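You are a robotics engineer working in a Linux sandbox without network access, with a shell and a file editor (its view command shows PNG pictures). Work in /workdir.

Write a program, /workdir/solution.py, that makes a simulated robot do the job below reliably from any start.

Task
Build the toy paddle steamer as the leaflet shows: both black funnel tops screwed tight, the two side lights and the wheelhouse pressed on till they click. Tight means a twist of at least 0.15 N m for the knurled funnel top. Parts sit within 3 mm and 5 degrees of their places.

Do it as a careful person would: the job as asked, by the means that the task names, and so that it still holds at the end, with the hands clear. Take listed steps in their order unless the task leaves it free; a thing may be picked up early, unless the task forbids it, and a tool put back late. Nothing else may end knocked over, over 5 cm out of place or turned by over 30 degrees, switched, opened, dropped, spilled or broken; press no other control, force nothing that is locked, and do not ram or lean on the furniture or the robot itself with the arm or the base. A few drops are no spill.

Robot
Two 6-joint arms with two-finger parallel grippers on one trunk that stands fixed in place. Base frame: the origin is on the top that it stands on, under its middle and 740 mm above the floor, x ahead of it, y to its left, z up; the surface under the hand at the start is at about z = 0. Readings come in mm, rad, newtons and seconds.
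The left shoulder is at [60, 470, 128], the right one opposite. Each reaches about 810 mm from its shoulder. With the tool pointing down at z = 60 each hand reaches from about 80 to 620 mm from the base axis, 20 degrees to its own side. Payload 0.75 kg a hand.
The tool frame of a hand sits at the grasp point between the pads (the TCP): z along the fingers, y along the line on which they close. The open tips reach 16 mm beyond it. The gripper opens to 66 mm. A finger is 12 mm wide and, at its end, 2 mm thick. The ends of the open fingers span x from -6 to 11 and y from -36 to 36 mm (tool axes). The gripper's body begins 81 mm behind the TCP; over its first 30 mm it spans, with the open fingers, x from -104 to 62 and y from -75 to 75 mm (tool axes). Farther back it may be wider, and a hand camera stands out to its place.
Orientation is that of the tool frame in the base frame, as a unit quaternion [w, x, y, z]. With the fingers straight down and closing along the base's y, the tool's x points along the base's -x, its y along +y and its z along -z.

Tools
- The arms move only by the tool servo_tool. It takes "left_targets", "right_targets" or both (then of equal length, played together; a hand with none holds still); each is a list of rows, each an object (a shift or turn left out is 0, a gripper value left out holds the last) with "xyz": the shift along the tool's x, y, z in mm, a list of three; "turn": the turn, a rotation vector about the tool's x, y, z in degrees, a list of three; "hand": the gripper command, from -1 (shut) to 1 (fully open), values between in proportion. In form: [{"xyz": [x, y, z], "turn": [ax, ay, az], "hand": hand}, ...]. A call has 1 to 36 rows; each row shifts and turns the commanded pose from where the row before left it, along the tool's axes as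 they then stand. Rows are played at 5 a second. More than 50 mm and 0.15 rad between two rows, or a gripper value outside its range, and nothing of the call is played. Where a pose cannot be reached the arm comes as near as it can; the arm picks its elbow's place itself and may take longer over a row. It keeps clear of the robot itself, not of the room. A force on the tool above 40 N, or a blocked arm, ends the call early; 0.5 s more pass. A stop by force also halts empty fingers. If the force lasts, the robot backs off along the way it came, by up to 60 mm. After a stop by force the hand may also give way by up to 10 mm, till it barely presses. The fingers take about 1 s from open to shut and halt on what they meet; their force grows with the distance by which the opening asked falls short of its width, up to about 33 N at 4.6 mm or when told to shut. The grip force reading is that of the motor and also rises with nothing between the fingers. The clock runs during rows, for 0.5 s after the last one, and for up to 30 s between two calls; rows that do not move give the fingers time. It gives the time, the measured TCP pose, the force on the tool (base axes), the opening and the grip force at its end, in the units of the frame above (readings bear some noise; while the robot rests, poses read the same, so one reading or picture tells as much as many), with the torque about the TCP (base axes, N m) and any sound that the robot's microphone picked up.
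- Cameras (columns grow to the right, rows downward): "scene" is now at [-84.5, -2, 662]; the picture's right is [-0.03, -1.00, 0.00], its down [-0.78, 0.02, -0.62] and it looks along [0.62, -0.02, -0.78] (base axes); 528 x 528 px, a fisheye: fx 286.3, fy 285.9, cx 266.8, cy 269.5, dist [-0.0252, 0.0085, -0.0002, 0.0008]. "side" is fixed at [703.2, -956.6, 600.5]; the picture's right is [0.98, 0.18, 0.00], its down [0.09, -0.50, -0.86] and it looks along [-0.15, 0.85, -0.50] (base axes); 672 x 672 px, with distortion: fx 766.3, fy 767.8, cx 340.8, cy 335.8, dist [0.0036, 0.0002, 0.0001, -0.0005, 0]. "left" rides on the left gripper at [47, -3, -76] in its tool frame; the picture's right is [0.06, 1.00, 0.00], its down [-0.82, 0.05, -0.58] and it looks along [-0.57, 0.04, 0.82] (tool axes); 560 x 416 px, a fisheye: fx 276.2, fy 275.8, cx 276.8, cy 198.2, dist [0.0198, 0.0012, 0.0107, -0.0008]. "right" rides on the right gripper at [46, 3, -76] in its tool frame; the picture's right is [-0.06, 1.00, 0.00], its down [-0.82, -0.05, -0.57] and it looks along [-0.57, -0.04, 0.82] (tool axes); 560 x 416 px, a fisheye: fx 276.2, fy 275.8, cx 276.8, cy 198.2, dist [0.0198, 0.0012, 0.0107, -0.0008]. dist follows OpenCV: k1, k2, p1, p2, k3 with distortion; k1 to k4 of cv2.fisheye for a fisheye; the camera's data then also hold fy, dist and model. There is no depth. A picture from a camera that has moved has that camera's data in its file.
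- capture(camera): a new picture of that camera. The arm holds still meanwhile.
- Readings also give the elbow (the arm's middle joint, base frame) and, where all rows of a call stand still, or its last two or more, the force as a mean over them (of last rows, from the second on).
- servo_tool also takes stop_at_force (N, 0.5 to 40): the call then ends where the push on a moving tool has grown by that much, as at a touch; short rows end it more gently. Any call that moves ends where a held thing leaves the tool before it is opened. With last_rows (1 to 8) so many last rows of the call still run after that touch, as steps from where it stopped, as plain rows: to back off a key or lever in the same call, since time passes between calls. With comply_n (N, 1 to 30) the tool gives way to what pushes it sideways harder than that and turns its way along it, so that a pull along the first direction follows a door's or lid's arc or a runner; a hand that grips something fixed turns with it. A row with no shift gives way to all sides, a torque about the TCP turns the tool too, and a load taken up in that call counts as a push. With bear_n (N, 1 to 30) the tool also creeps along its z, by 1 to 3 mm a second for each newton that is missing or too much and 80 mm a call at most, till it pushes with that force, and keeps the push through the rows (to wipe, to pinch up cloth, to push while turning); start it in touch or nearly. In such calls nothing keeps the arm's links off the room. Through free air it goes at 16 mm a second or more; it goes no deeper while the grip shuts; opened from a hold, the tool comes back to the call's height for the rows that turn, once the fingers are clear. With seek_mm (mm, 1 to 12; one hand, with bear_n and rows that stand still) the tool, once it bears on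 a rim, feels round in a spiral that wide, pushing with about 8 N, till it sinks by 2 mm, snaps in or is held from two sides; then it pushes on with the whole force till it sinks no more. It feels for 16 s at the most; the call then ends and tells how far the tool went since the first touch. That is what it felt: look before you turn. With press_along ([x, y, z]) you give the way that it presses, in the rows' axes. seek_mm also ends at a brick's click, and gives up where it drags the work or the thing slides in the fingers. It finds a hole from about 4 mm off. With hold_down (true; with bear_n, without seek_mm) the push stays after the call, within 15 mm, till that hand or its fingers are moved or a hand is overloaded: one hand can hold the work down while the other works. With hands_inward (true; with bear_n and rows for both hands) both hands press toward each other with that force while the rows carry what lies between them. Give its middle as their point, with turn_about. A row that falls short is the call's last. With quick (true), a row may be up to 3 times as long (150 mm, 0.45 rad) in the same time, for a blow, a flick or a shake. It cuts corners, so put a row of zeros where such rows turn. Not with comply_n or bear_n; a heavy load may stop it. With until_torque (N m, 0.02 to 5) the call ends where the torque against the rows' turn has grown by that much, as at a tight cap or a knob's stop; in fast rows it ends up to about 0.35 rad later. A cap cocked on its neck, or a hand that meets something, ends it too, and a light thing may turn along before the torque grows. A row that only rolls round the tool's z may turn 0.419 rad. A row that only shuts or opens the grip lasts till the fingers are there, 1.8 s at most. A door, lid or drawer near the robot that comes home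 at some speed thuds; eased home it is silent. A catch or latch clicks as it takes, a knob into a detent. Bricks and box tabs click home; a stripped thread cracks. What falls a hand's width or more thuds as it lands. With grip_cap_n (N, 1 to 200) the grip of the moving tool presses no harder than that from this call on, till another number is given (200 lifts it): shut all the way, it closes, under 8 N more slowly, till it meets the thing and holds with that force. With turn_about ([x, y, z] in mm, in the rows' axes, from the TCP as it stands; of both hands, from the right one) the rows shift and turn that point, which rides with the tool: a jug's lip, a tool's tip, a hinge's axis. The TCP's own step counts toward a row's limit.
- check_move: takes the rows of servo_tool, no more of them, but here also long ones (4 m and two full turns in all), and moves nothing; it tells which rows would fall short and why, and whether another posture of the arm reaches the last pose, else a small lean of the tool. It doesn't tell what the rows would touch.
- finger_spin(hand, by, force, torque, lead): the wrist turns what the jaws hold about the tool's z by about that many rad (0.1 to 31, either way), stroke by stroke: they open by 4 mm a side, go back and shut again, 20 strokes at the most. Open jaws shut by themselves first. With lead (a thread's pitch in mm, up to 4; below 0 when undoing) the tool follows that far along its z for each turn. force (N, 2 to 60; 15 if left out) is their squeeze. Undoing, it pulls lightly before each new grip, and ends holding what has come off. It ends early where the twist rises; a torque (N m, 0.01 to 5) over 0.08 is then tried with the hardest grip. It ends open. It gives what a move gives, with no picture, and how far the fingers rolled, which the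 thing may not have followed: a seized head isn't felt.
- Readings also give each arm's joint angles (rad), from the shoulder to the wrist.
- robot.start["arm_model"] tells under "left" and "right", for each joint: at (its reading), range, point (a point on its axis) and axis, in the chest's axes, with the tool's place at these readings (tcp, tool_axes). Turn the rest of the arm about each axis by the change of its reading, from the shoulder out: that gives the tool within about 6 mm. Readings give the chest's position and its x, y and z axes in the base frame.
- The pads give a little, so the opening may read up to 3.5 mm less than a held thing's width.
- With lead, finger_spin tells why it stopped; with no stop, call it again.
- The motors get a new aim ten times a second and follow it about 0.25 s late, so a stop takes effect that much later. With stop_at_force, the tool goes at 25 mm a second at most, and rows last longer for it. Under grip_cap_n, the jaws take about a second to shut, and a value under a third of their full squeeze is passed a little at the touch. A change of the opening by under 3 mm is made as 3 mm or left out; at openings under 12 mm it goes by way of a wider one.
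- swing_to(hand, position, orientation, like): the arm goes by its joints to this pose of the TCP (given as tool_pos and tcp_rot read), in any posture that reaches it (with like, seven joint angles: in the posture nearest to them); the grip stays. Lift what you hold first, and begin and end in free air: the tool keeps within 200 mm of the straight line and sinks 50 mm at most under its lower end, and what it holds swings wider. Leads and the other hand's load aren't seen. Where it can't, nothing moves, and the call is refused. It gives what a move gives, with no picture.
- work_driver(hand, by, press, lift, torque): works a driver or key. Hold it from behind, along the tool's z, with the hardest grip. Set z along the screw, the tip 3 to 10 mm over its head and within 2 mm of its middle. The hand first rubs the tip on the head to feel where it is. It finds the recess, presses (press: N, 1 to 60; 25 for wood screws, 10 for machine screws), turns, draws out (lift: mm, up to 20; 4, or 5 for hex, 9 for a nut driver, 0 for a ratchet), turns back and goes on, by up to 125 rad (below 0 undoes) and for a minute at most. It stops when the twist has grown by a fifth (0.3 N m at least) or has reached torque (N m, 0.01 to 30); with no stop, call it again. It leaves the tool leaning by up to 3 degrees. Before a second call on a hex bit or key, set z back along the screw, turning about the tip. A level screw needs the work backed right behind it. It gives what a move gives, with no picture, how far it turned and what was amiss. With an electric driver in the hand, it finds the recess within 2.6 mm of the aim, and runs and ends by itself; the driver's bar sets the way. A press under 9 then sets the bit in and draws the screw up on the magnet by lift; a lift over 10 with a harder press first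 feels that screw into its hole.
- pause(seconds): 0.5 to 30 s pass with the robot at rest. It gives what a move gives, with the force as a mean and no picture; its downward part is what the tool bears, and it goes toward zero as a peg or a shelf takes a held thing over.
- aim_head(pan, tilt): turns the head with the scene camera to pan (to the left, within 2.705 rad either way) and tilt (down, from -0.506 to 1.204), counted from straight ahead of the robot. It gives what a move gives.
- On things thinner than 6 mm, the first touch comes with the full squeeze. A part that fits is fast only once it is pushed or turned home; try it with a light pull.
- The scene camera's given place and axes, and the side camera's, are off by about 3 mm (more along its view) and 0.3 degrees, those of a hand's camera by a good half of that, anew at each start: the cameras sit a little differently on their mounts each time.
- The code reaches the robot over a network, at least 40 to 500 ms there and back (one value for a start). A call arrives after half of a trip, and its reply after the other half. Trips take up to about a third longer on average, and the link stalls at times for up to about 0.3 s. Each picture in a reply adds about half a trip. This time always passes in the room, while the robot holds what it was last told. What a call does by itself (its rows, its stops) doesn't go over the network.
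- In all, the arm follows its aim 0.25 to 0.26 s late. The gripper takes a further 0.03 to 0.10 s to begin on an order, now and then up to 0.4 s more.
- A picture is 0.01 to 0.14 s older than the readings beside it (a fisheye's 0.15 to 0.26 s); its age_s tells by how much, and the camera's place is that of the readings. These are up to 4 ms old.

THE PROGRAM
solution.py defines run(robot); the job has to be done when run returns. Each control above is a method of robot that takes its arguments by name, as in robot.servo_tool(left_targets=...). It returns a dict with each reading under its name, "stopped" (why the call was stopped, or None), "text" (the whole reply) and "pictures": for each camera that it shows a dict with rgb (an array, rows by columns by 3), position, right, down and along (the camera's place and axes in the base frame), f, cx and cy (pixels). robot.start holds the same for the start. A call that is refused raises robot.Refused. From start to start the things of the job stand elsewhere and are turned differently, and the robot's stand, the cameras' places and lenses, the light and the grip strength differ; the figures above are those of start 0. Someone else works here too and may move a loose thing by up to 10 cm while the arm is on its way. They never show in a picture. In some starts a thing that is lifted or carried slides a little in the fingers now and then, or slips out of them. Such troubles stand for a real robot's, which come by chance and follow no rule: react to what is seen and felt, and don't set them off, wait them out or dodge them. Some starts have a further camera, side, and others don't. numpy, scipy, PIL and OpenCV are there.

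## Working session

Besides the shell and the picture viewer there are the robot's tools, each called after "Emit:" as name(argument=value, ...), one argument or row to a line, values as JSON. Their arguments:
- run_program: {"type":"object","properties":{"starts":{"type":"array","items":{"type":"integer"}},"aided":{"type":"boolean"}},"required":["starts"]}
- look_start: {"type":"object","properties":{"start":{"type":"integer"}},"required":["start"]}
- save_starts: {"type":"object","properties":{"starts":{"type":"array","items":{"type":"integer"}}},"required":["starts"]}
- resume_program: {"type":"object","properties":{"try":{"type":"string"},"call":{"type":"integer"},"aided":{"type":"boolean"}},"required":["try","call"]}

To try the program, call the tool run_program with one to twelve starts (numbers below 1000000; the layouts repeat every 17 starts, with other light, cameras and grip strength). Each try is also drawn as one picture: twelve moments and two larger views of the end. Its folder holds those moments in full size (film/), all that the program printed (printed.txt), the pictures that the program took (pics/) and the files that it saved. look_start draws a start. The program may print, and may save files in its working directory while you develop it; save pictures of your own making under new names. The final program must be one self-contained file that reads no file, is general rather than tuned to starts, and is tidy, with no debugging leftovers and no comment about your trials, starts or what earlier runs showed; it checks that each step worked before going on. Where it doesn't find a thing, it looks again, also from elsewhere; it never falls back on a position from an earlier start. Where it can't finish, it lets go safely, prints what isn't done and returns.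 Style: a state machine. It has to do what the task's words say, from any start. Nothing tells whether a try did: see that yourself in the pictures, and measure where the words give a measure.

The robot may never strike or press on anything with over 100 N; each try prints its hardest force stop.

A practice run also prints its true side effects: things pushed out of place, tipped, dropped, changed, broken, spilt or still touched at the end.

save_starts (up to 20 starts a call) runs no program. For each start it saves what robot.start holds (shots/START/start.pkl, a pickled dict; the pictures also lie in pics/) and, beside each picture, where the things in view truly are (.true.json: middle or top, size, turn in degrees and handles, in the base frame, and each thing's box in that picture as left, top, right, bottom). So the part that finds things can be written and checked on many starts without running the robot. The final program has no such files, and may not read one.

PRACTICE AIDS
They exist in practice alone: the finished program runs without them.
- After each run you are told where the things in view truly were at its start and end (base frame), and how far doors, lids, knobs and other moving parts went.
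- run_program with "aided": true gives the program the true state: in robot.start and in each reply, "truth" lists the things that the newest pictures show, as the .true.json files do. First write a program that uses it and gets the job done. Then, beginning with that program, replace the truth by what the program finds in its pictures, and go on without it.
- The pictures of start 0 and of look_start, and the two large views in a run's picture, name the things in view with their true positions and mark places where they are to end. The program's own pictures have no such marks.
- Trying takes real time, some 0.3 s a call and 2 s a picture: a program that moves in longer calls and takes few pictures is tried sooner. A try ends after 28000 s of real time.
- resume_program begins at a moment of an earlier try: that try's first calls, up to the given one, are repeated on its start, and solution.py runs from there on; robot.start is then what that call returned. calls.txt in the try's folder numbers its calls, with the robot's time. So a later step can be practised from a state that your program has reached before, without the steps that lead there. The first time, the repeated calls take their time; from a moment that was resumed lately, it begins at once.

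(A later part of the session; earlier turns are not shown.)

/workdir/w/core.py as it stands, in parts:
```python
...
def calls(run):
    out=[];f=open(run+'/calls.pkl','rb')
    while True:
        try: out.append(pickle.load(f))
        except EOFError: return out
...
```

Emit:
run_program(
  starts=[114,115,116,117,118,119,120,121,122,123,124,125],
)

```text
start 114: the program ran to its end; ended at 1462 s after 897 calls; force stops 0; side effects: none; picture: runs/049_start114/film.png
truly, at the start (base frame, mm): steamer hull middle [550.0, -28.0, 68.0], turned -112.0 degrees; toy boiler middle [540.0, -272.0, 25.0], turned 91.0 degrees; paddle wheel middle [635.0, -272.0, 27.0], turned 91.0 degrees; steamer deck middle [375.0, -358.0, 25.0], turned 148.0 degrees; steamer cabin middle [639.0, -404.0, 21.0], turned 91.0 degrees; cabin roof middle [546.0, -431.0, 20.0], turned -95.0 degrees; steamer funnel middle [324.0, 236.0, 20.0], turned 100.0 degrees; steamer funnel middle [459.0, 168.0, 20.0], turned -1.0 degrees; life ring middle [621.0, 175.0, 5.0], turned -164.0 degrees; flag mast middle [440.0, 361.0, 54.0], turned 90.0 degrees; toy captain middle [569.0, 306.0, 23.0], turned -55.0 degrees; toy sailor middle [520.0, 189.0, 19.0], turned 3.0 degrees; knurled funnel top middle [590.0, 245.0, 12.0], turned 56.0 degrees; knurled funnel top middle [613.0, 361.0, 12.0], turned 168.0 degrees; red side light middle [542.0, 229.0, 12.0], turned 33.0 degrees; green side light middle [624.0, 299.0, 16.0], turned 90.0 degrees
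truly, at the end (base frame, mm): steamer hull middle [375.0, 123.0, 68.0], turned 110.0 degrees; toy boiler middle [380.0, 108.0, 41.0], turned -73.0 degrees; paddle wheel middle [425.0, -11.0, 29.0], turned 110.0 degrees; steamer deck middle [367.0, 145.0, 48.0], turned 110.0 degrees; steamer cabin middle [373.0, 129.0, 59.0], turned 110.0 degrees; cabin roof middle [372.0, 129.0, 85.0], turned 110.0 degrees; steamer funnel middle [370.0, 136.0, 104.0], turned 92.0 degrees; steamer funnel middle [390.0, 83.0, 104.0], turned -38.0 degrees; life ring middle [332.0, 240.0, 47.0], turned -144.0 degrees; flag mast middle [332.0, 239.0, 92.0], turned 110.0 degrees; toy captain middle [343.0, 210.0, 61.0], turned -102.0 degrees; toy sailor middle [403.0, 44.0, 61.0], turned -16.0 degrees; knurled funnel top middle [370.0, 135.0, 131.0], turned 17.0 degrees; knurled funnel top middle [389.0, 83.0, 132.0], turned 129.0 degrees; red side light middle [323.0, 149.0, 46.0], turned 125.0 degrees; green side light middle [398.0, 176.0, 46.0], turned 65.0 degrees

start 115: the program ran to its end; ended at 1572 s after 1007 calls; force stops 0; side effects: none; picture: runs/049_start115/film.png
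truly, at the start (base frame, mm): steamer hull middle [469.0, -45.0, 68.0], turned -99.0 degrees; toy boiler middle [546.0, -318.0, 25.0], turned 86.0 degrees; paddle wheel middle [640.0, -326.0, 27.0], turned 86.0 degrees; steamer deck middle [448.0, -399.0, 26.0], turned 86.0 degrees; steamer cabin middle [632.0, -458.0, 21.0], turned 86.0 degrees; cabin roof middle [538.0, -440.0, 21.0], turned 86.0 degrees; steamer funnel middle [453.0, 163.0, 24.0], turned 88.0 degrees; steamer funnel middle [458.0, 245.0, 24.0], turned 90.0 degrees; life ring middle [659.0, 249.0, 9.0], turned -59.0 degrees; flag mast middle [458.0, 307.0, 54.0], turned 90.0 degrees; toy captain middle [586.0, 125.0, 19.0], turned 64.0 degrees; toy sailor middle [620.0, 312.0, 23.0], turned 12.0 degrees; knurled funnel top middle [502.0, 165.0, 12.0], turned 106.0 degrees; knurled funnel top middle [519.0, 245.0, 12.0], turned 90.0 degrees; red side light middle [593.0, 176.0, 12.0], turned -109.0 degrees; green side light middle [588.0, 238.0, 12.0], turned 132.0 degrees
truly, at the end (base frame, mm): steamer hull middle [310.0, 372.0, 68.0], turned 23.0 degrees; toy boiler middle [296.0, 365.0, 41.0], turned 67.0 degrees; paddle wheel middle [179.0, 316.0, 29.0], turned 22.0 degrees; steamer deck middle [331.0, 379.0, 48.0], turned 22.0 degrees; steamer cabin middle [316.0, 373.0, 59.0], turned 23.0 degrees; cabin roof middle [315.0, 374.0, 85.0], turned 23.0 degrees; steamer funnel middle [322.0, 376.0, 104.0], turned 106.0 degrees; steamer funnel middle [270.0, 355.0, 104.0], turned 115.0 degrees; life ring middle [424.0, 418.0, 47.0], turned 91.0 degrees; flag mast middle [424.0, 418.0, 92.0], turned 21.0 degrees; toy captain middle [395.0, 406.0, 61.0], turned -21.0 degrees; toy sailor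 middle [232.0, 339.0, 61.0], turned 156.0 degrees; knurled funnel top middle [270.0, 355.0, 131.0], turned 142.0 degrees; knurled funnel top middle [322.0, 377.0, 131.0], turned 72.0 degrees; red side light middle [333.0, 425.0, 46.0], turned 116.0 degrees; green side light middle [364.0, 351.0, 46.0], turned -114.0 degrees

start 116: the program ran to its end; ended at 1780 s after 1023 calls; force stops 0; side effects: none; picture: runs/049_start116/film.png
truly, at the start (base frame, mm): steamer hull middle [503.0, -79.0, 68.0], turned -145.0 degrees; toy boiler middle [537.0, -270.0, 25.0], turned 90.0 degrees; paddle wheel middle [632.0, -272.0, 27.0], turned 90.0 degrees; steamer deck middle [360.0, -345.0, 25.0], turned 171.0 degrees; steamer cabin middle [632.0, -404.0, 21.0], turned 90.0 degrees; cabin roof middle [537.0, -393.0, 21.0], turned 90.0 degrees; steamer funnel middle [432.0, 167.0, 20.0], turned 156.0 degrees; steamer funnel middle [373.0, 207.0, 20.0], turned 176.0 degrees; life ring middle [589.0, 307.0, 9.0], turned -96.0 degrees; flag mast middle [458.0, 357.0, 54.0], turned 90.0 degrees; toy captain middle [598.0, 242.0, 23.0], turned -150.0 degrees; toy sailor middle [505.0, 230.0, 23.0], turned -115.0 degrees; knurled funnel top middle [535.0, 177.0, 8.0], turned 3.0 degrees; knurled funnel top middle [489.0, 290.0, 12.0], turned 157.0 degrees; red side light middle [661.0, 217.0, 12.0], turned 6.0 degrees; green side light middle [661.0, 295.0, 12.0], turned 132.0 degrees
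truly, at the end (base frame, mm): steamer hull middle [311.0, 334.0, 68.0], turned 58.0 degrees; toy boiler middle [304.0, 321.0, 41.0], turned 9.0 degrees; paddle wheel middle [237.0, 212.0, 29.0], turned 58.0 degrees; steamer deck middle [324.0, 353.0, 48.0], turned 58.0 degrees; steamer cabin middle [315.0, 339.0, 59.0], turned 58.0 degrees; cabin roof middle [315.0, 339.0, 85.0], turned 58.0 degrees; steamer funnel middle [318.0, 345.0, 104.0], turned 166.0 degrees; steamer funnel middle [288.0, 297.0, 104.0], turned -174.0 degrees; life ring middle [378.0, 438.0, 47.0], turned -46.0 degrees; flag mast middle [379.0, 438.0, 92.0], turned 59.0 degrees; toy captain middle [362.0, 412.0, 61.0], turned -66.0 degrees; toy sailor middle [267.0, 263.0, 61.0], turned 172.0 degrees; knurled funnel top middle [288.0, 297.0, 131.0], turned 48.0 degrees; knurled funnel top middle [318.0, 345.0, 131.0], turned 134.0 degrees; red side light middle [300.0, 391.0, 46.0], turned -68.0 degrees; green side light middle [367.0, 348.0, 46.0], turned -68.0 degrees

start 117: the program ran to its end; ended at 1448 s after 983 calls; force stops 0; side effects: none; picture: runs/049_start117/film.png
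truly, at the start (base frame, mm): steamer hull middle [499.0, 14.0, 68.0], turned -132.0 degrees; toy boiler middle [543.0, -215.0, 25.0], turned 88.0 degrees; paddle wheel middle [638.0, -221.0, 27.0], turned 88.0 degrees; steamer deck middle [408.0, -323.0, 28.0], turned -66.0 degrees; steamer cabin middle [634.0, -352.0, 21.0], turned 88.0 degrees; cabin roof middle [539.0, -338.0, 21.0], turned 88.0 degrees; steamer funnel middle [403.0, 259.0, 20.0], turned -133.0 degrees; steamer funnel middle [458.0, 345.0, 24.0], turned 90.0 degrees; life ring middle [592.0, 394.0, 9.0], turned 83.0 degrees; flag mast middle [458.0, 407.0, 54.0], turned 90.0 degrees; toy captain middle [517.0, 230.0, 19.0], turned -79.0 degrees; toy sailor middle [608.0, 337.0, 23.0], turned 21.0 degrees; knurled funnel top middle [523.0, 294.0, 12.0], turned 0.0 degrees; knurled funnel top middle [519.0, 345.0, 12.0], turned 90.0 degrees; red side light middle [570.0, 259.0, 12.0], turned -176.0 degrees; green side light middle [653.0, 312.0, 12.0], turned -105.0 degrees
truly, at the end (base frame, mm): steamer hull middle [358.0, 123.0, 68.0], turned 102.0 degrees; toy boiler middle [362.0, 107.0, 41.0], turned 141.0 degrees; paddle wheel middle [388.0, -18.0, 29.0], turned 102.0 degrees; steamer deck middle [354.0, 144.0, 48.0], turned 102.0 degrees; steamer cabin middle [357.0, 128.0, 59.0], turned 102.0 degrees; cabin roof middle [357.0, 128.0, 85.0], turned 102.0 degrees; steamer funnel middle [356.0, 135.0, 104.0], turned -156.0 degrees; steamer funnel middle [367.0, 81.0, 104.0], turned 73.0 degrees; life ring middle [333.0, 244.0, 47.0], turned 29.0 degrees; flag mast middle [334.0, 244.0, 92.0], turned 103.0 degrees; toy captain middle [340.0, 213.0, 61.0], turned -73.0 degrees;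 toy sailor middle [376.0, 39.0, 61.0], turned 39.0 degrees; knurled funnel top middle [367.0, 81.0, 131.0], turned -33.0 degrees; knurled funnel top middle [356.0, 135.0, 131.0], turned 39.0 degrees; red side light middle [311.0, 156.0, 46.0], turned 3.0 degrees; green side light middle [389.0, 172.0, 46.0], turned 71.0 degrees

start 118: the program ran to its end; ended at 1839 s after 1031 calls; force stops 0; side effects: none; picture: runs/049_start118/film.png
truly, at the start (base frame, mm): steamer hull middle [562.0, -90.0, 68.0], turned -31.0 degrees; toy boiler middle [551.0, -374.0, 25.0], turned 84.0 degrees; paddle wheel middle [645.0, -385.0, 27.0], turned 84.0 degrees; steamer deck middle [401.0, -353.0, 26.0], turned 93.0 degrees; steamer cabin middle [632.0, -517.0, 21.0], turned 84.0 degrees; cabin roof middle [539.0, -496.0, 21.0], turned 84.0 degrees; steamer funnel middle [458.0, 133.0, 24.0], turned 90.0 degrees; steamer funnel middle [389.0, 118.0, 20.0], turned -147.0 degrees; life ring middle [642.0, 257.0, 9.0], turned 90.0 degrees; flag mast middle [458.0, 257.0, 54.0], turned 90.0 degrees; toy captain middle [494.0, 71.0, 19.0], turned 83.0 degrees; toy sailor middle [583.0, 114.0, 23.0], turned -97.0 degrees; knurled funnel top middle [530.0, 144.0, 12.0], turned 42.0 degrees; knurled funnel top middle [468.0, 191.0, 12.0], turned 165.0 degrees; red side light middle [637.0, 112.0, 12.0], turned 100.0 degrees; green side light middle [614.0, 193.0, 12.0], turned 70.0 degrees
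truly, at the end (base frame, mm): steamer hull middle [278.0, 316.0, 68.0], turned -167.0 degrees; toy boiler middle [293.0, 319.0, 41.0], turned -50.0 degrees; paddle wheel middle [418.0, 347.0, 29.0], turned 13.0 degrees; steamer deck middle [255.0, 310.0, 48.0], turned -167.0 degrees; steamer cabin middle [272.0, 315.0, 59.0], turned -167.0 degrees; cabin roof middle [272.0, 315.0, 85.0], turned -167.0 degrees; steamer funnel middle [320.0, 325.0, 104.0], turned -155.0 degrees; steamer funnel middle [265.0, 313.0, 104.0], turned -70.0 degrees; life ring middle [156.0, 288.0, 47.0], turned 110.0 degrees; flag mast middle [156.0, 288.0, 92.0], turned -166.0 degrees; toy captain middle [187.0, 294.0, 61.0], turned 155.0 degrees; toy sailor middle [359.0, 333.0, 61.0], turned 163.0 degrees; knurled funnel top middle [320.0, 326.0, 132.0], turned 41.0 degrees; knurled funnel top middle [265.0, 313.0, 131.0], turned 174.0 degrees; red side light middle [246.0, 268.0, 46.0], turned 163.0 degrees; green side light middle [228.0, 346.0, 46.0], turned -91.0 degrees

start 119: the program ran to its end; ended at 1469 s after 1038 calls; force stops 0; side effects: none; picture: runs/049_start119/film.png
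truly, at the start (base frame, mm): steamer hull middle [524.0, -23.0, 68.0], turned 143.0 degrees; toy boiler middle [532.0, -278.0, 25.0], turned 90.0 degrees; paddle wheel middle [627.0, -280.0, 27.0], turned 90.0 degrees; steamer deck middle [432.0, -399.0, 27.0], turned 85.0 degrees; steamer cabin middle [626.0, -412.0, 21.0], turned 90.0 degrees; cabin roof middle [531.0, -401.0, 21.0], turned 90.0 degrees; steamer funnel middle [458.0, 233.0, 24.0], turned 90.0 degrees; steamer funnel middle [389.0, 209.0, 20.0], turned 140.0 degrees; life ring middle [576.0, 241.0, 9.0], turned 177.0 degrees; flag mast middle [458.0, 357.0, 54.0], turned 90.0 degrees; toy captain middle [486.0, 177.0, 19.0], turned -132.0 degrees; toy sailor middle [524.0, 225.0, 23.0], turned -68.0 degrees; knurled funnel top middle [631.0, 244.0, 12.0], turned 57.0 degrees; knurled funnel top middle [534.0, 306.0, 12.0], turned -166.0 degrees; red side light middle [615.0, 361.0, 12.0], turned 22.0 degrees; green side light middle [581.0, 357.0, 12.0], turned 153.0 degrees
truly, at the end (base frame, mm): steamer hull middle [280.0, 381.0, 68.0], turned 30.0 degrees; toy boiler middle [268.0, 374.0, 41.0], turned 87.0 degrees; paddle wheel middle [157.0, 307.0, 29.0], turned 30.0 degrees; steamer deck middle [300.0, 392.0, 48.0], turned 30.0 degrees; steamer cabin middle [285.0, 384.0, 59.0], turned 31.0 degrees; cabin roof middle [285.0, 384.0, 85.0], turned 31.0 degrees; steamer funnel middle [243.0, 360.0, 104.0], turned 89.0 degrees; steamer funnel middle [291.0, 388.0, 104.0], turned 158.0 degrees; life ring middle [387.0, 443.0, 47.0], turned -164.0 degrees; flag mast middle [387.0, 442.0, 92.0], turned 31.0 degrees; toy captain middle [360.0, 427.0, 61.0], turned 18.0 degrees; toy sailor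 middle [208.0, 338.0, 61.0], turned 0.0 degrees; knurled funnel top middle [291.0, 387.0, 131.0], turned -91.0 degrees; knurled funnel top middle [243.0, 359.0, 132.0], turned -160.0 degrees; red side light middle [296.0, 436.0, 46.0], turned -84.0 degrees; green side light middle [337.0, 367.0, 46.0], turned -90.0 degrees

start 120: the program ran to its end; ended at 1308 s after 924 calls; force stops 0; side effects: none; picture: runs/049_start120/film.png
truly, at the start (base frame, mm): steamer hull middle [524.0, -70.0, 68.0], turned -157.0 degrees; toy boiler middle [537.0, -270.0, 25.0], turned 90.0 degrees; paddle wheel middle [632.0, -272.0, 27.0], turned 90.0 degrees; steamer deck middle [363.0, -365.0, 24.0], turned -62.0 degrees; steamer cabin middle [632.0, -393.0, 21.0], turned -76.0 degrees; cabin roof middle [537.0, -393.0, 21.0], turned 90.0 degrees; steamer funnel middle [457.0, 287.0, 24.0], turned -179.0 degrees; steamer funnel middle [374.0, 185.0, 20.0], turned -7.0 degrees; life ring middle [602.0, 356.0, 9.0], turned -40.0 degrees; flag mast middle [458.0, 357.0, 54.0], turned 90.0 degrees; toy captain middle [593.0, 255.0, 23.0], turned 121.0 degrees; toy sailor middle [562.0, 295.0, 23.0], turned 134.0 degrees; knurled funnel top middle [435.0, 156.0, 8.0], turned 50.0 degrees; knurled funnel top middle [657.0, 246.0, 12.0], turned 103.0 degrees; red side light middle [590.0, 180.0, 8.0], turned 100.0 degrees; green side light middle [481.0, 233.0, 12.0], turned 135.0 degrees
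truly, at the end (base frame, mm): steamer hull middle [310.0, 370.0, 68.0], turned 39.0 degrees; toy boiler middle [298.0, 360.0, 41.0], turned 85.0 degrees; paddle wheel middle [199.0, 278.0, 29.0], turned -141.0 degrees; steamer deck middle [327.0, 384.0, 48.0], turned 39.0 degrees; steamer cabin middle [314.0, 373.0, 59.0], turned 39.0 degrees; cabin roof middle [314.0, 373.0, 85.0], turned 39.0 degrees; steamer funnel middle [276.0, 343.0, 104.0], turned -146.0 degrees; steamer funnel middle [320.0, 378.0, 104.0], turned 6.0 degrees; life ring middle [405.0, 448.0, 47.0], turned -8.0 degrees; flag mast middle [405.0, 448.0, 92.0], turned 39.0 degrees; toy captain middle [380.0, 429.0, 61.0], turned 76.0 degrees; toy sailor middle [243.0, 317.0, 61.0], turned -169.0 degrees; knurled funnel top middle [276.0, 343.0, 131.0], turned 73.0 degrees; knurled funnel top middle [320.0, 378.0, 131.0], turned 120.0 degrees; red side light middle [317.0, 427.0, 46.0], turned -111.0 degrees; green side light middle [367.0, 365.0, 46.0], turned -180.0 degrees

start 121: the program ran to its end; ended at 1542 s after 1049 calls; force stops 0; side effects: none; picture: runs/049_start121/film.png
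truly, at the start (base frame, mm): steamer hull middle [510.0, -86.0, 68.0], turned -8.0 degrees; toy boiler middle [542.0, -380.0, 25.0], turned 94.0 degrees; paddle wheel middle [637.0, -375.0, 27.0], turned 94.0 degrees; steamer deck middle [449.0, -501.0, 27.0], turned 96.0 degrees; steamer cabin middle [647.0, -506.0, 21.0], turned 94.0 degrees; cabin roof middle [552.0, -503.0, 21.0], turned 94.0 degrees; steamer funnel middle [353.0, 83.0, 20.0], turned 141.0 degrees; steamer funnel middle [437.0, 190.0, 24.0], turned 77.0 degrees; life ring middle [521.0, 251.0, 9.0], turned 163.0 degrees; flag mast middle [458.0, 257.0, 54.0], turned 90.0 degrees; toy captain middle [601.0, 190.0, 23.0], turned -131.0 degrees; toy sailor middle [581.0, 257.0, 23.0], turned 90.0 degrees; knurled funnel top middle [464.0, 118.0, 12.0], turned -141.0 degrees; knurled funnel top middle [657.0, 80.0, 8.0], turned -56.0 degrees; red side light middle [567.0, 125.0, 12.0], turned -172.0 degrees; green side light middle [533.0, 126.0, 12.0], turned 169.0 degrees
truly, at the end (base frame, mm): steamer hull middle [277.0, 240.0, 68.0], turned 58.0 degrees; toy boiler middle [270.0, 227.0, 41.0], turned 121.0 degrees; paddle wheel middle [202.0, 118.0, 29.0], turned 58.0 degrees; steamer deck middle [289.0, 260.0, 48.0], turned 59.0 degrees; steamer cabin middle [281.0, 245.0, 59.0], turned 59.0 degrees; cabin roof middle [280.0, 246.0, 85.0], turned 59.0 degrees; steamer funnel middle [284.0, 251.0, 104.0], turned 141.0 degrees; steamer funnel middle [255.0, 204.0, 104.0], turned -103.0 degrees; life ring middle [341.0, 346.0, 47.0], turned -128.0 degrees; flag mast middle [342.0, 346.0, 92.0], turned 61.0 degrees; toy captain middle [326.0, 319.0, 61.0], turned 135.0 degrees; toy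 sailor middle [233.0, 168.0, 61.0], turned 167.0 degrees; knurled funnel top middle [255.0, 203.0, 131.0], turned -140.0 degrees; knurled funnel top middle [284.0, 251.0, 131.0], turned 86.0 degrees; red side light middle [265.0, 297.0, 46.0], turned -131.0 degrees; green side light middle [333.0, 255.0, 46.0], turned -79.0 degrees

start 122: the program ran to its end; ended at 1241 s after 913 calls; force stops 0; side effects: none; picture: runs/049_start122/film.png
truly, at the start (base frame, mm): steamer hull middle [528.0, -37.0, 68.0], turned -169.0 degrees; toy boiler middle [547.0, -259.0, 25.0], turned 88.0 degrees; paddle wheel middle [642.0, -265.0, 27.0], turned 88.0 degrees; steamer deck middle [368.0, -374.0, 24.0], turned -129.0 degrees; steamer cabin middle [637.0, -396.0, 21.0], turned 88.0 degrees; cabin roof middle [552.0, -438.0, 22.0], turned 100.0 degrees; steamer funnel middle [441.0, 250.0, 24.0], turned 58.0 degrees; steamer funnel middle [342.0, 197.0, 20.0], turned 151.0 degrees; life ring middle [642.0, 357.0, 9.0], turned 90.0 degrees; flag mast middle [458.0, 357.0, 54.0], turned 90.0 degrees; toy captain middle [566.0, 219.0, 23.0], turned -103.0 degrees; toy sailor middle [533.0, 362.0, 23.0], turned -101.0 degrees; knurled funnel top middle [498.0, 215.0, 12.0], turned 131.0 degrees; knurled funnel top middle [519.0, 295.0, 12.0], turned 90.0 degrees; red side light middle [642.0, 233.0, 16.0], turned 90.0 degrees; green side light middle [592.0, 175.0, 8.0], turned -138.0 degrees
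truly, at the end (base frame, mm): steamer hull middle [322.0, 362.0, 68.0], turned 52.0 degrees; toy boiler middle [312.0, 349.0, 41.0], turned -137.0 degrees; paddle wheel middle [234.0, 249.0, 29.0], turned 52.0 degrees; steamer deck middle [336.0, 380.0, 48.0], turned 52.0 degrees; steamer cabin middle [326.0, 366.0, 59.0], turned 52.0 degrees; cabin roof middle [327.0, 366.0, 85.0], turned 52.0 degrees; steamer funnel middle [296.0, 328.0, 104.0], turned 63.0 degrees; steamer funnel middle [330.0, 371.0, 104.0], turned 175.0 degrees; life ring middle [398.0, 459.0, 47.0], turned 152.0 degrees; flag mast middle [398.0, 460.0, 92.0], turned 54.0 degrees; toy captain middle [379.0, 434.0, 61.0], turned -132.0 degrees; toy sailor middle [269.0, 296.0, 61.0], turned -21.0 degrees; knurled funnel top middle [330.0, 372.0, 132.0], turned -175.0 degrees; knurled funnel top middle [296.0, 328.0, 132.0], turned 82.0 degrees; red side light middle [317.0, 419.0, 46.0], turned 17.0 degrees; green side light middle [380.0, 370.0, 46.0], turned -26.0 degrees

start 123: the program ran to its end; ended at 1239 s after 874 calls; force stops 0; side effects: none; picture: runs/049_start123/film.png
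truly, at the start (base frame, mm): steamer hull middle [530.0, -45.0, 68.0], turned -43.0 degrees; toy boiler middle [537.0, -270.0, 25.0], turned 90.0 degrees; paddle wheel middle [632.0, -272.0, 27.0], turned 90.0 degrees; steamer deck middle [373.0, -397.0, 23.0], turned 100.0 degrees; steamer cabin middle [632.0, -404.0, 21.0], turned 90.0 degrees; cabin roof middle [537.0, -393.0, 21.0], turned 90.0 degrees; steamer funnel middle [355.0, 210.0, 20.0], turned 153.0 degrees; steamer funnel middle [458.0, 223.0, 24.0], turned -18.0 degrees; life ring middle [642.0, 357.0, 9.0], turned 90.0 degrees; flag mast middle [458.0, 357.0, 54.0], turned 90.0 degrees; toy captain middle [571.0, 286.0, 23.0], turned -130.0 degrees; toy sailor middle [580.0, 178.0, 19.0], turned 154.0 degrees; knurled funnel top middle [508.0, 248.0, 12.0], turned 57.0 degrees; knurled funnel top middle [620.0, 310.0, 12.0], turned 171.0 degrees; red side light middle [504.0, 185.0, 8.0], turned -171.0 degrees; green side light middle [612.0, 271.0, 12.0], turned -95.0 degrees
truly, at the end (base frame, mm): steamer hull middle [293.0, 370.0, 68.0], turned 30.0 degrees; toy boiler middle [280.0, 363.0, 41.0], turned -141.0 degrees; paddle wheel middle [169.0, 299.0, 29.0], turned 30.0 degrees; steamer deck middle [313.0, 381.0, 48.0], turned 30.0 degrees; steamer cabin middle [299.0, 374.0, 59.0], turned 29.0 degrees; cabin roof middle [299.0, 373.0, 85.0], turned 29.0 degrees; steamer funnel middle [305.0, 376.0, 104.0], turned 171.0 degrees; steamer funnel middle [256.0, 349.0, 104.0], turned -24.0 degrees; life ring middle [401.0, 432.0, 47.0], turned 137.0 degrees; flag mast middle [402.0, 432.0, 92.0], turned 30.0 degrees; toy captain middle [374.0, 416.0, 61.0], turned -163.0 degrees;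 toy sailor middle [220.0, 328.0, 61.0], turned -118.0 degrees; knurled funnel top middle [256.0, 349.0, 131.0], turned 36.0 degrees; knurled funnel top middle [304.0, 376.0, 131.0], turned 137.0 degrees; red side light middle [310.0, 426.0, 46.0], turned -153.0 degrees; green side light middle [349.0, 356.0, 46.0], turned 73.0 degrees

start 124: the program ran to its end; ended at 326 s after 167 calls; force stops 0; side effects: none; picture: runs/049_start124/film.png
truly, at the start (base frame, mm): steamer hull middle [600.0, -97.0, 68.0], turned -68.0 degrees; toy boiler middle [534.0, -374.0, 25.0], turned 93.0 degrees; paddle wheel middle [629.0, -370.0, 27.0], turned 93.0 degrees; steamer deck middle [373.0, -488.0, 22.0], turned -82.0 degrees; steamer cabin middle [637.0, -502.0, 21.0], turned 93.0 degrees; cabin roof middle [542.0, -497.0, 21.0], turned 93.0 degrees; steamer funnel middle [409.0, 69.0, 20.0], turned 47.0 degrees; steamer funnel middle [458.0, 156.0, 24.0], turned -30.0 degrees; life ring middle [589.0, 263.0, 9.0], turned 15.0 degrees; flag mast middle [458.0, 257.0, 54.0], turned 90.0 degrees; toy captain middle [666.0, 177.0, 23.0], turned 170.0 degrees; toy sailor middle [562.0, 191.0, 23.0], turned -161.0 degrees; knurled funnel top middle [564.0, 127.0, 12.0], turned -89.0 degrees; knurled funnel top middle [519.0, 195.0, 12.0], turned 90.0 degrees; red side light middle [526.0, 144.0, 12.0], turned -150.0 degrees; green side light middle [643.0, 97.0, 17.0], turned 135.0 degrees
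truly, at the end (base frame, mm): steamer hull middle [410.0, -68.0, 68.0], turned 64.0 degrees; toy boiler middle [404.0, -81.0, 41.0], turned 123.0 degrees; paddle wheel middle [348.0, -196.0, 29.0], turned 64.0 degrees; steamer deck middle [373.0, -488.0, 22.0], turned -82.0 degrees; steamer cabin middle [637.0, -502.0, 21.0], turned 93.0 degrees; cabin roof middle [542.0, -497.0, 21.0], turned 93.0 degrees; steamer funnel middle [409.0, 69.0, 20.0], turned 47.0 degrees; steamer funnel middle [461.0, 158.0, 24.0], turned -30.0 degrees; life ring middle [593.0, 264.0, 9.0], turned 15.0 degrees; flag mast middle [462.0, 259.0, 54.0], turned 89.0 degrees; toy captain middle [670.0, 177.0, 23.0], turned 170.0 degrees; toy sailor middle [566.0, 192.0, 23.0], turned -161.0 degrees; knurled funnel top middle [567.0, 128.0, 12.0], turned -90.0 degrees; knurled funnel top middle [523.0, 196.0, 12.0], turned 89.0 degrees; red side light middle [505.0, 176.0, 12.0], turned -60.0 degrees; green side light middle [646.0, 96.0, 17.0], turned 134.0 degrees
Not done: green light, red light, deck, cabin, roof, aft funnel, fore funnel, aft top, fore top, wheelhouse, sailor, captain, life ring, mast

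start 125: the program ran to its end; ended at 1383 s after 918 calls; force stops 0; side effects: none; picture: runs/049_start125/film.png
truly, at the start (base frame, mm): steamer hull middle [492.0, -16.0, 68.0], turned 11.0 degrees; toy boiler middle [552.0, -280.0, 25.0], turned 86.0 degrees; paddle wheel middle [647.0, -288.0, 27.0], turned 86.0 degrees; steamer deck middle [444.0, -343.0, 27.0], turned -99.0 degrees; steamer cabin middle [638.0, -420.0, 21.0], turned 86.0 degrees; cabin roof middle [544.0, -403.0, 21.0], turned 86.0 degrees; steamer funnel middle [370.0, 184.0, 20.0], turned -175.0 degrees; steamer funnel middle [379.0, 254.0, 20.0], turned -125.0 degrees; life ring middle [595.0, 309.0, 9.0], turned -180.0 degrees; flag mast middle [458.0, 357.0, 54.0], turned 90.0 degrees; toy captain middle [500.0, 364.0, 23.0], turned -122.0 degrees; toy sailor middle [590.0, 210.0, 23.0], turned -167.0 degrees; knurled funnel top middle [519.0, 233.0, 12.0], turned 90.0 degrees; knurled funnel top middle [546.0, 174.0, 8.0], turned 29.0 degrees; red side light middle [587.0, 258.0, 12.0], turned -3.0 degrees; green side light middle [665.0, 236.0, 12.0], turned 86.0 degrees
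truly, at the end (base frame, mm): steamer hull middle [310.0, 327.0, 68.0], turned 52.0 degrees; toy boiler middle [302.0, 315.0, 41.0], turned 97.0 degrees; paddle wheel middle [221.0, 215.0, 29.0], turned 52.0 degrees; steamer deck middle [324.0, 345.0, 48.0], turned 52.0 degrees; steamer cabin middle [314.0, 332.0, 59.0], turned 52.0 degrees; cabin roof middle [314.0, 332.0, 85.0], turned 52.0 degrees; steamer funnel middle [318.0, 338.0, 104.0], turned -165.0 degrees; steamer funnel middle [284.0, 293.0, 104.0], turned -125.0 degrees; life ring middle [386.0, 425.0, 47.0], turned -128.0 degrees; flag mast middle [387.0, 425.0, 92.0], turned 54.0 degrees; toy captain middle [368.0, 400.0, 61.0], turned -56.0 degrees; toy sailor middle [259.0, 261.0, 61.0], turned -54.0 degrees; knurled funnel top middle [284.0, 293.0, 131.0], turned 79.0 degrees; knurled funnel top middle [318.0, 337.0, 131.0], turned 70.0 degrees; red side light middle [305.0, 385.0, 46.0], turned -167.0 degrees; green side light middle [368.0, 335.0, 46.0], turned -178.0 degrees
```

```bash
cd /workdir/runs; ls 049_start114 049_start114/film; ls 049_start114/pics | tail -4; cat 049_start114/pics/$(ls 049_start114/pics | grep json | tail -1) | head -c 900; echo; for s in $(seq 114 125); do echo -n "$s swing_to at: "; grep swing_to 049_start$s/calls.txt | awk '{printf "%s(%ds) ",$1,$2}'; echo " | aim_head: $(grep -c aim_head 049_start$s/calls.txt) pics: $(ls 049_start$s/pics/*.png | wc -l)"; done; echo; for r in 046_start341 046_start103; do echo -n "$r: "; grep swing_to $r/calls.txt | awk '{printf "%s ",$1}'; echo; grep -E "!!.*(stopped|reach)" $r/dev.txt | cut -c1-120; done
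```

```text
049_start114:
calls.txt
film
film.png
pics
printed.txt
solution.py

049_start114/film:
00_0s.png
01_36s.png
02_99s.png
03_169s.png
04_244s.png
05_341s.png
06_527s.png
07_729s.png
08_905s.png
09_1057s.png
10_1304s.png
11_1462s.png
949_left.json
949_left.png
954_left.json
954_left.png
{"position": [297.5, 268.9, 227.4], "right": [0.5244, 0.8489, -0.0664], "down": [0.7343, -0.4114, 0.54], "along": [0.4311, -0.3319, -0.839], "f": 276.2, "cx": 276.8, "cy": 198.2, "fy": 275.8, "dist": [0.0198, 0.0012, 0.0107, -0.0008], "model": "fisheye", "age_s": 0.219}
114 swing_to at: 2(6s) 4(13s)  | aim_head: 1 pics: 159
115 swing_to at: 2(5s) 4(11s) 827(1317s) 909(1434s)  | aim_head: 1 pics: 177
116 swing_to at: 2(5s) 4(12s)  | aim_head: 1 pics: 194
117 swing_to at: 2(5s) 4(12s) 352(621s)  | aim_head: 1 pics: 187
118 swing_to at: 2(5s) 4(12s)  | aim_head: 1 pics: 183
119 swing_to at: 2(4s) 4(10s)  | aim_head: 1 pics: 184
120 swing_to at: 2(5s) 4(12s)  | aim_head: 1 pics: 167
121 swing_to at: 2(5s) 4(10s)  | aim_head: 1 pics: 185
122 swing_to at: 2(5s) 4(11s)  | aim_head: 1 pics: 162
123 swing_to at: 2(5s) 4(11s)  | aim_head: 1 pics: 160
124 swing_to at: 2(5s) 4(10s)  | aim_head: 1 pics: 40
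125 swing_to at: 2(5s) 4(12s)  | aim_head: 1 pics: 159

046_start341: 2 4 421 
[420 759]    !! servo_tool stopped in row 17 (right hand): the held thing left the tool; the commanded pose is now the m
046_start103: 2 4 311 
[310 605]    !! servo_tool stopped in row 9 (right hand): the held thing left the tool; the commanded pose is now the me
```

```bash
cd /workdir/w; python - <<'EOF'
import cv2,glob,numpy as np
tiles=[]
for s in range(114,126):
    f=sorted(glob.glob(f'../runs/049_start{s}/pics/*.png'),key=lambda p:int(p.split('/')[-1].split('_')[0]))[-1]
    im=cv2.imread(f); im=cv2.resize(im,(504,374)); cv2.putText(im,str(s),(4,22),0,.8,(0,255,255),2); tiles.append(im)
cv2.imwrite('t.png',np.vstack([np.hstack(tiles[i:i+3]) for i in range(0,12,3)]))
EOF
```

```text
(no output)
```

View /workdir/w/t.png

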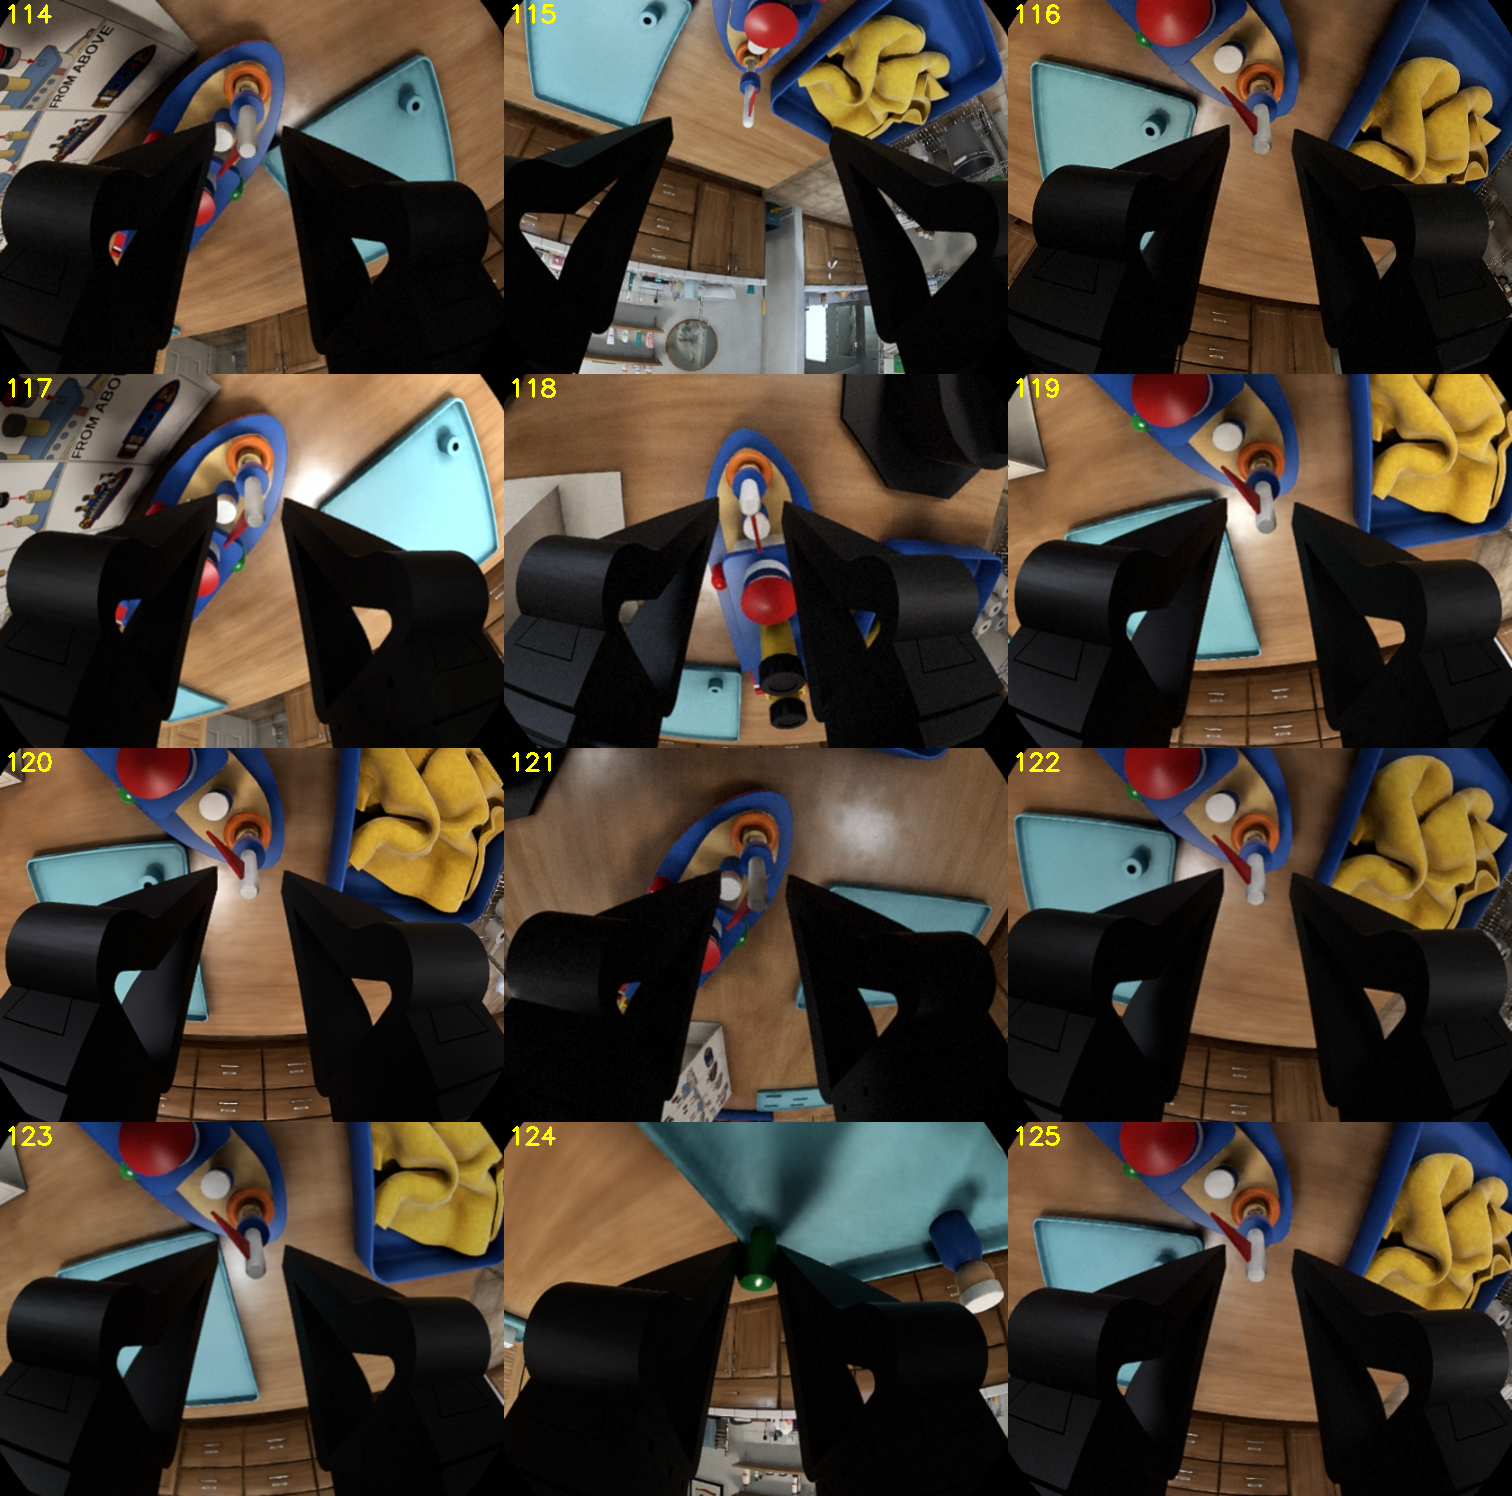

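```bash
cd /workdir/w; cat > around.py <<'EOF'
import cv2,glob,numpy as np,sys
rows=[]
for a in sys.argv[1:]:
    run,call=a.split(':');call=int(call)
    cs=[l.split() for l in open(f'../runs/{run}/calls.txt') if l[0].isdigit()]
    caps=[int(c[0]) for c in cs if c[3]=='capture']
    fs=sorted(glob.glob(f'../runs/{run}/pics/*.png'),key=lambda p:int(p.split('/')[-1].split('_')[0]))[-len(caps):]
    k=sum(c<call for c in caps);tiles=[]
    for j in range(k-2,k+3):
        im=cv2.resize(cv2.imread(fs[j]),(392,291));im=np.uint8(255*(im/255.)**.75);cv2.putText(im,f'{run[-3:]} c{caps[j]}',(4,20),0,.6,(0,255,255),2);tiles.append(im)
    rows.append(np.hstack(tiles));print(run,[(c[0],c[1],c[3][:5]) for c in cs[call-7:call+8]])
cv2.imwrite('t.png',np.vstack(rows))
EOF
python around.py 049_start115:827 049_start115:909 049_start117:352
```

```text
049_start115 [('821', '1305.4', 'servo'), ('822', '1306.6', 'servo'), ('823', '1308.1', 'servo'), ('824', '1309.2', 'pause'), ('825', '1309.4', 'captu'), ('826', '1316.9', 'servo'), ('827', '1317.8', 'swing'), ('828', '1319.7', 'servo'), ('829', '1320.8', 'pause'), ('830', '1321.0', 'captu'), ('831', '1324.4', 'servo'), ('832', '1325.6', 'pause'), ('833', '1325.7', 'captu'), ('834', '1327.2', 'servo'), ('835', '1328.0', 'servo')]
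049_start115 [('903', '1424.6', 'servo'), ('904', '1425.6', 'servo'), ('905', '1427.7', 'servo'), ('906', '1428.8', 'pause'), ('907', '1429.0', 'captu'), ('908', '1433.4', 'servo'), ('909', '1434.3', 'swing'), ('910', '1442.7', 'servo'), ('911', '1443.9', 'pause'), ('912', '1444.0', 'captu'), ('913', '1452.0', 'servo'), ('914', '1453.1', 'pause'), ('915', '1453.2', 'captu'), ('916', '1455.0', 'servo'), ('917', '1455.9', 'servo')]
049_start117 [('346', '612.2', 'servo'), ('347', '613.7', 'servo'), ('348', '615.2', 'servo'), ('349', '616.4', 'pause'), ('350', '616.5', 'captu'), ('351', '620.3', 'servo'), ('352', '621.2', 'swing'), ('353', '622.3', 'servo'), ('354', '623.3', 'servo'), ('355', '625.4', 'servo'), ('356', '626.9', 'servo'), ('357', '628.1', 'pause'), ('358', '628.2', 'captu'), ('359', '632.7', 'servo'), ('360', '633.9', 'pause')]
```

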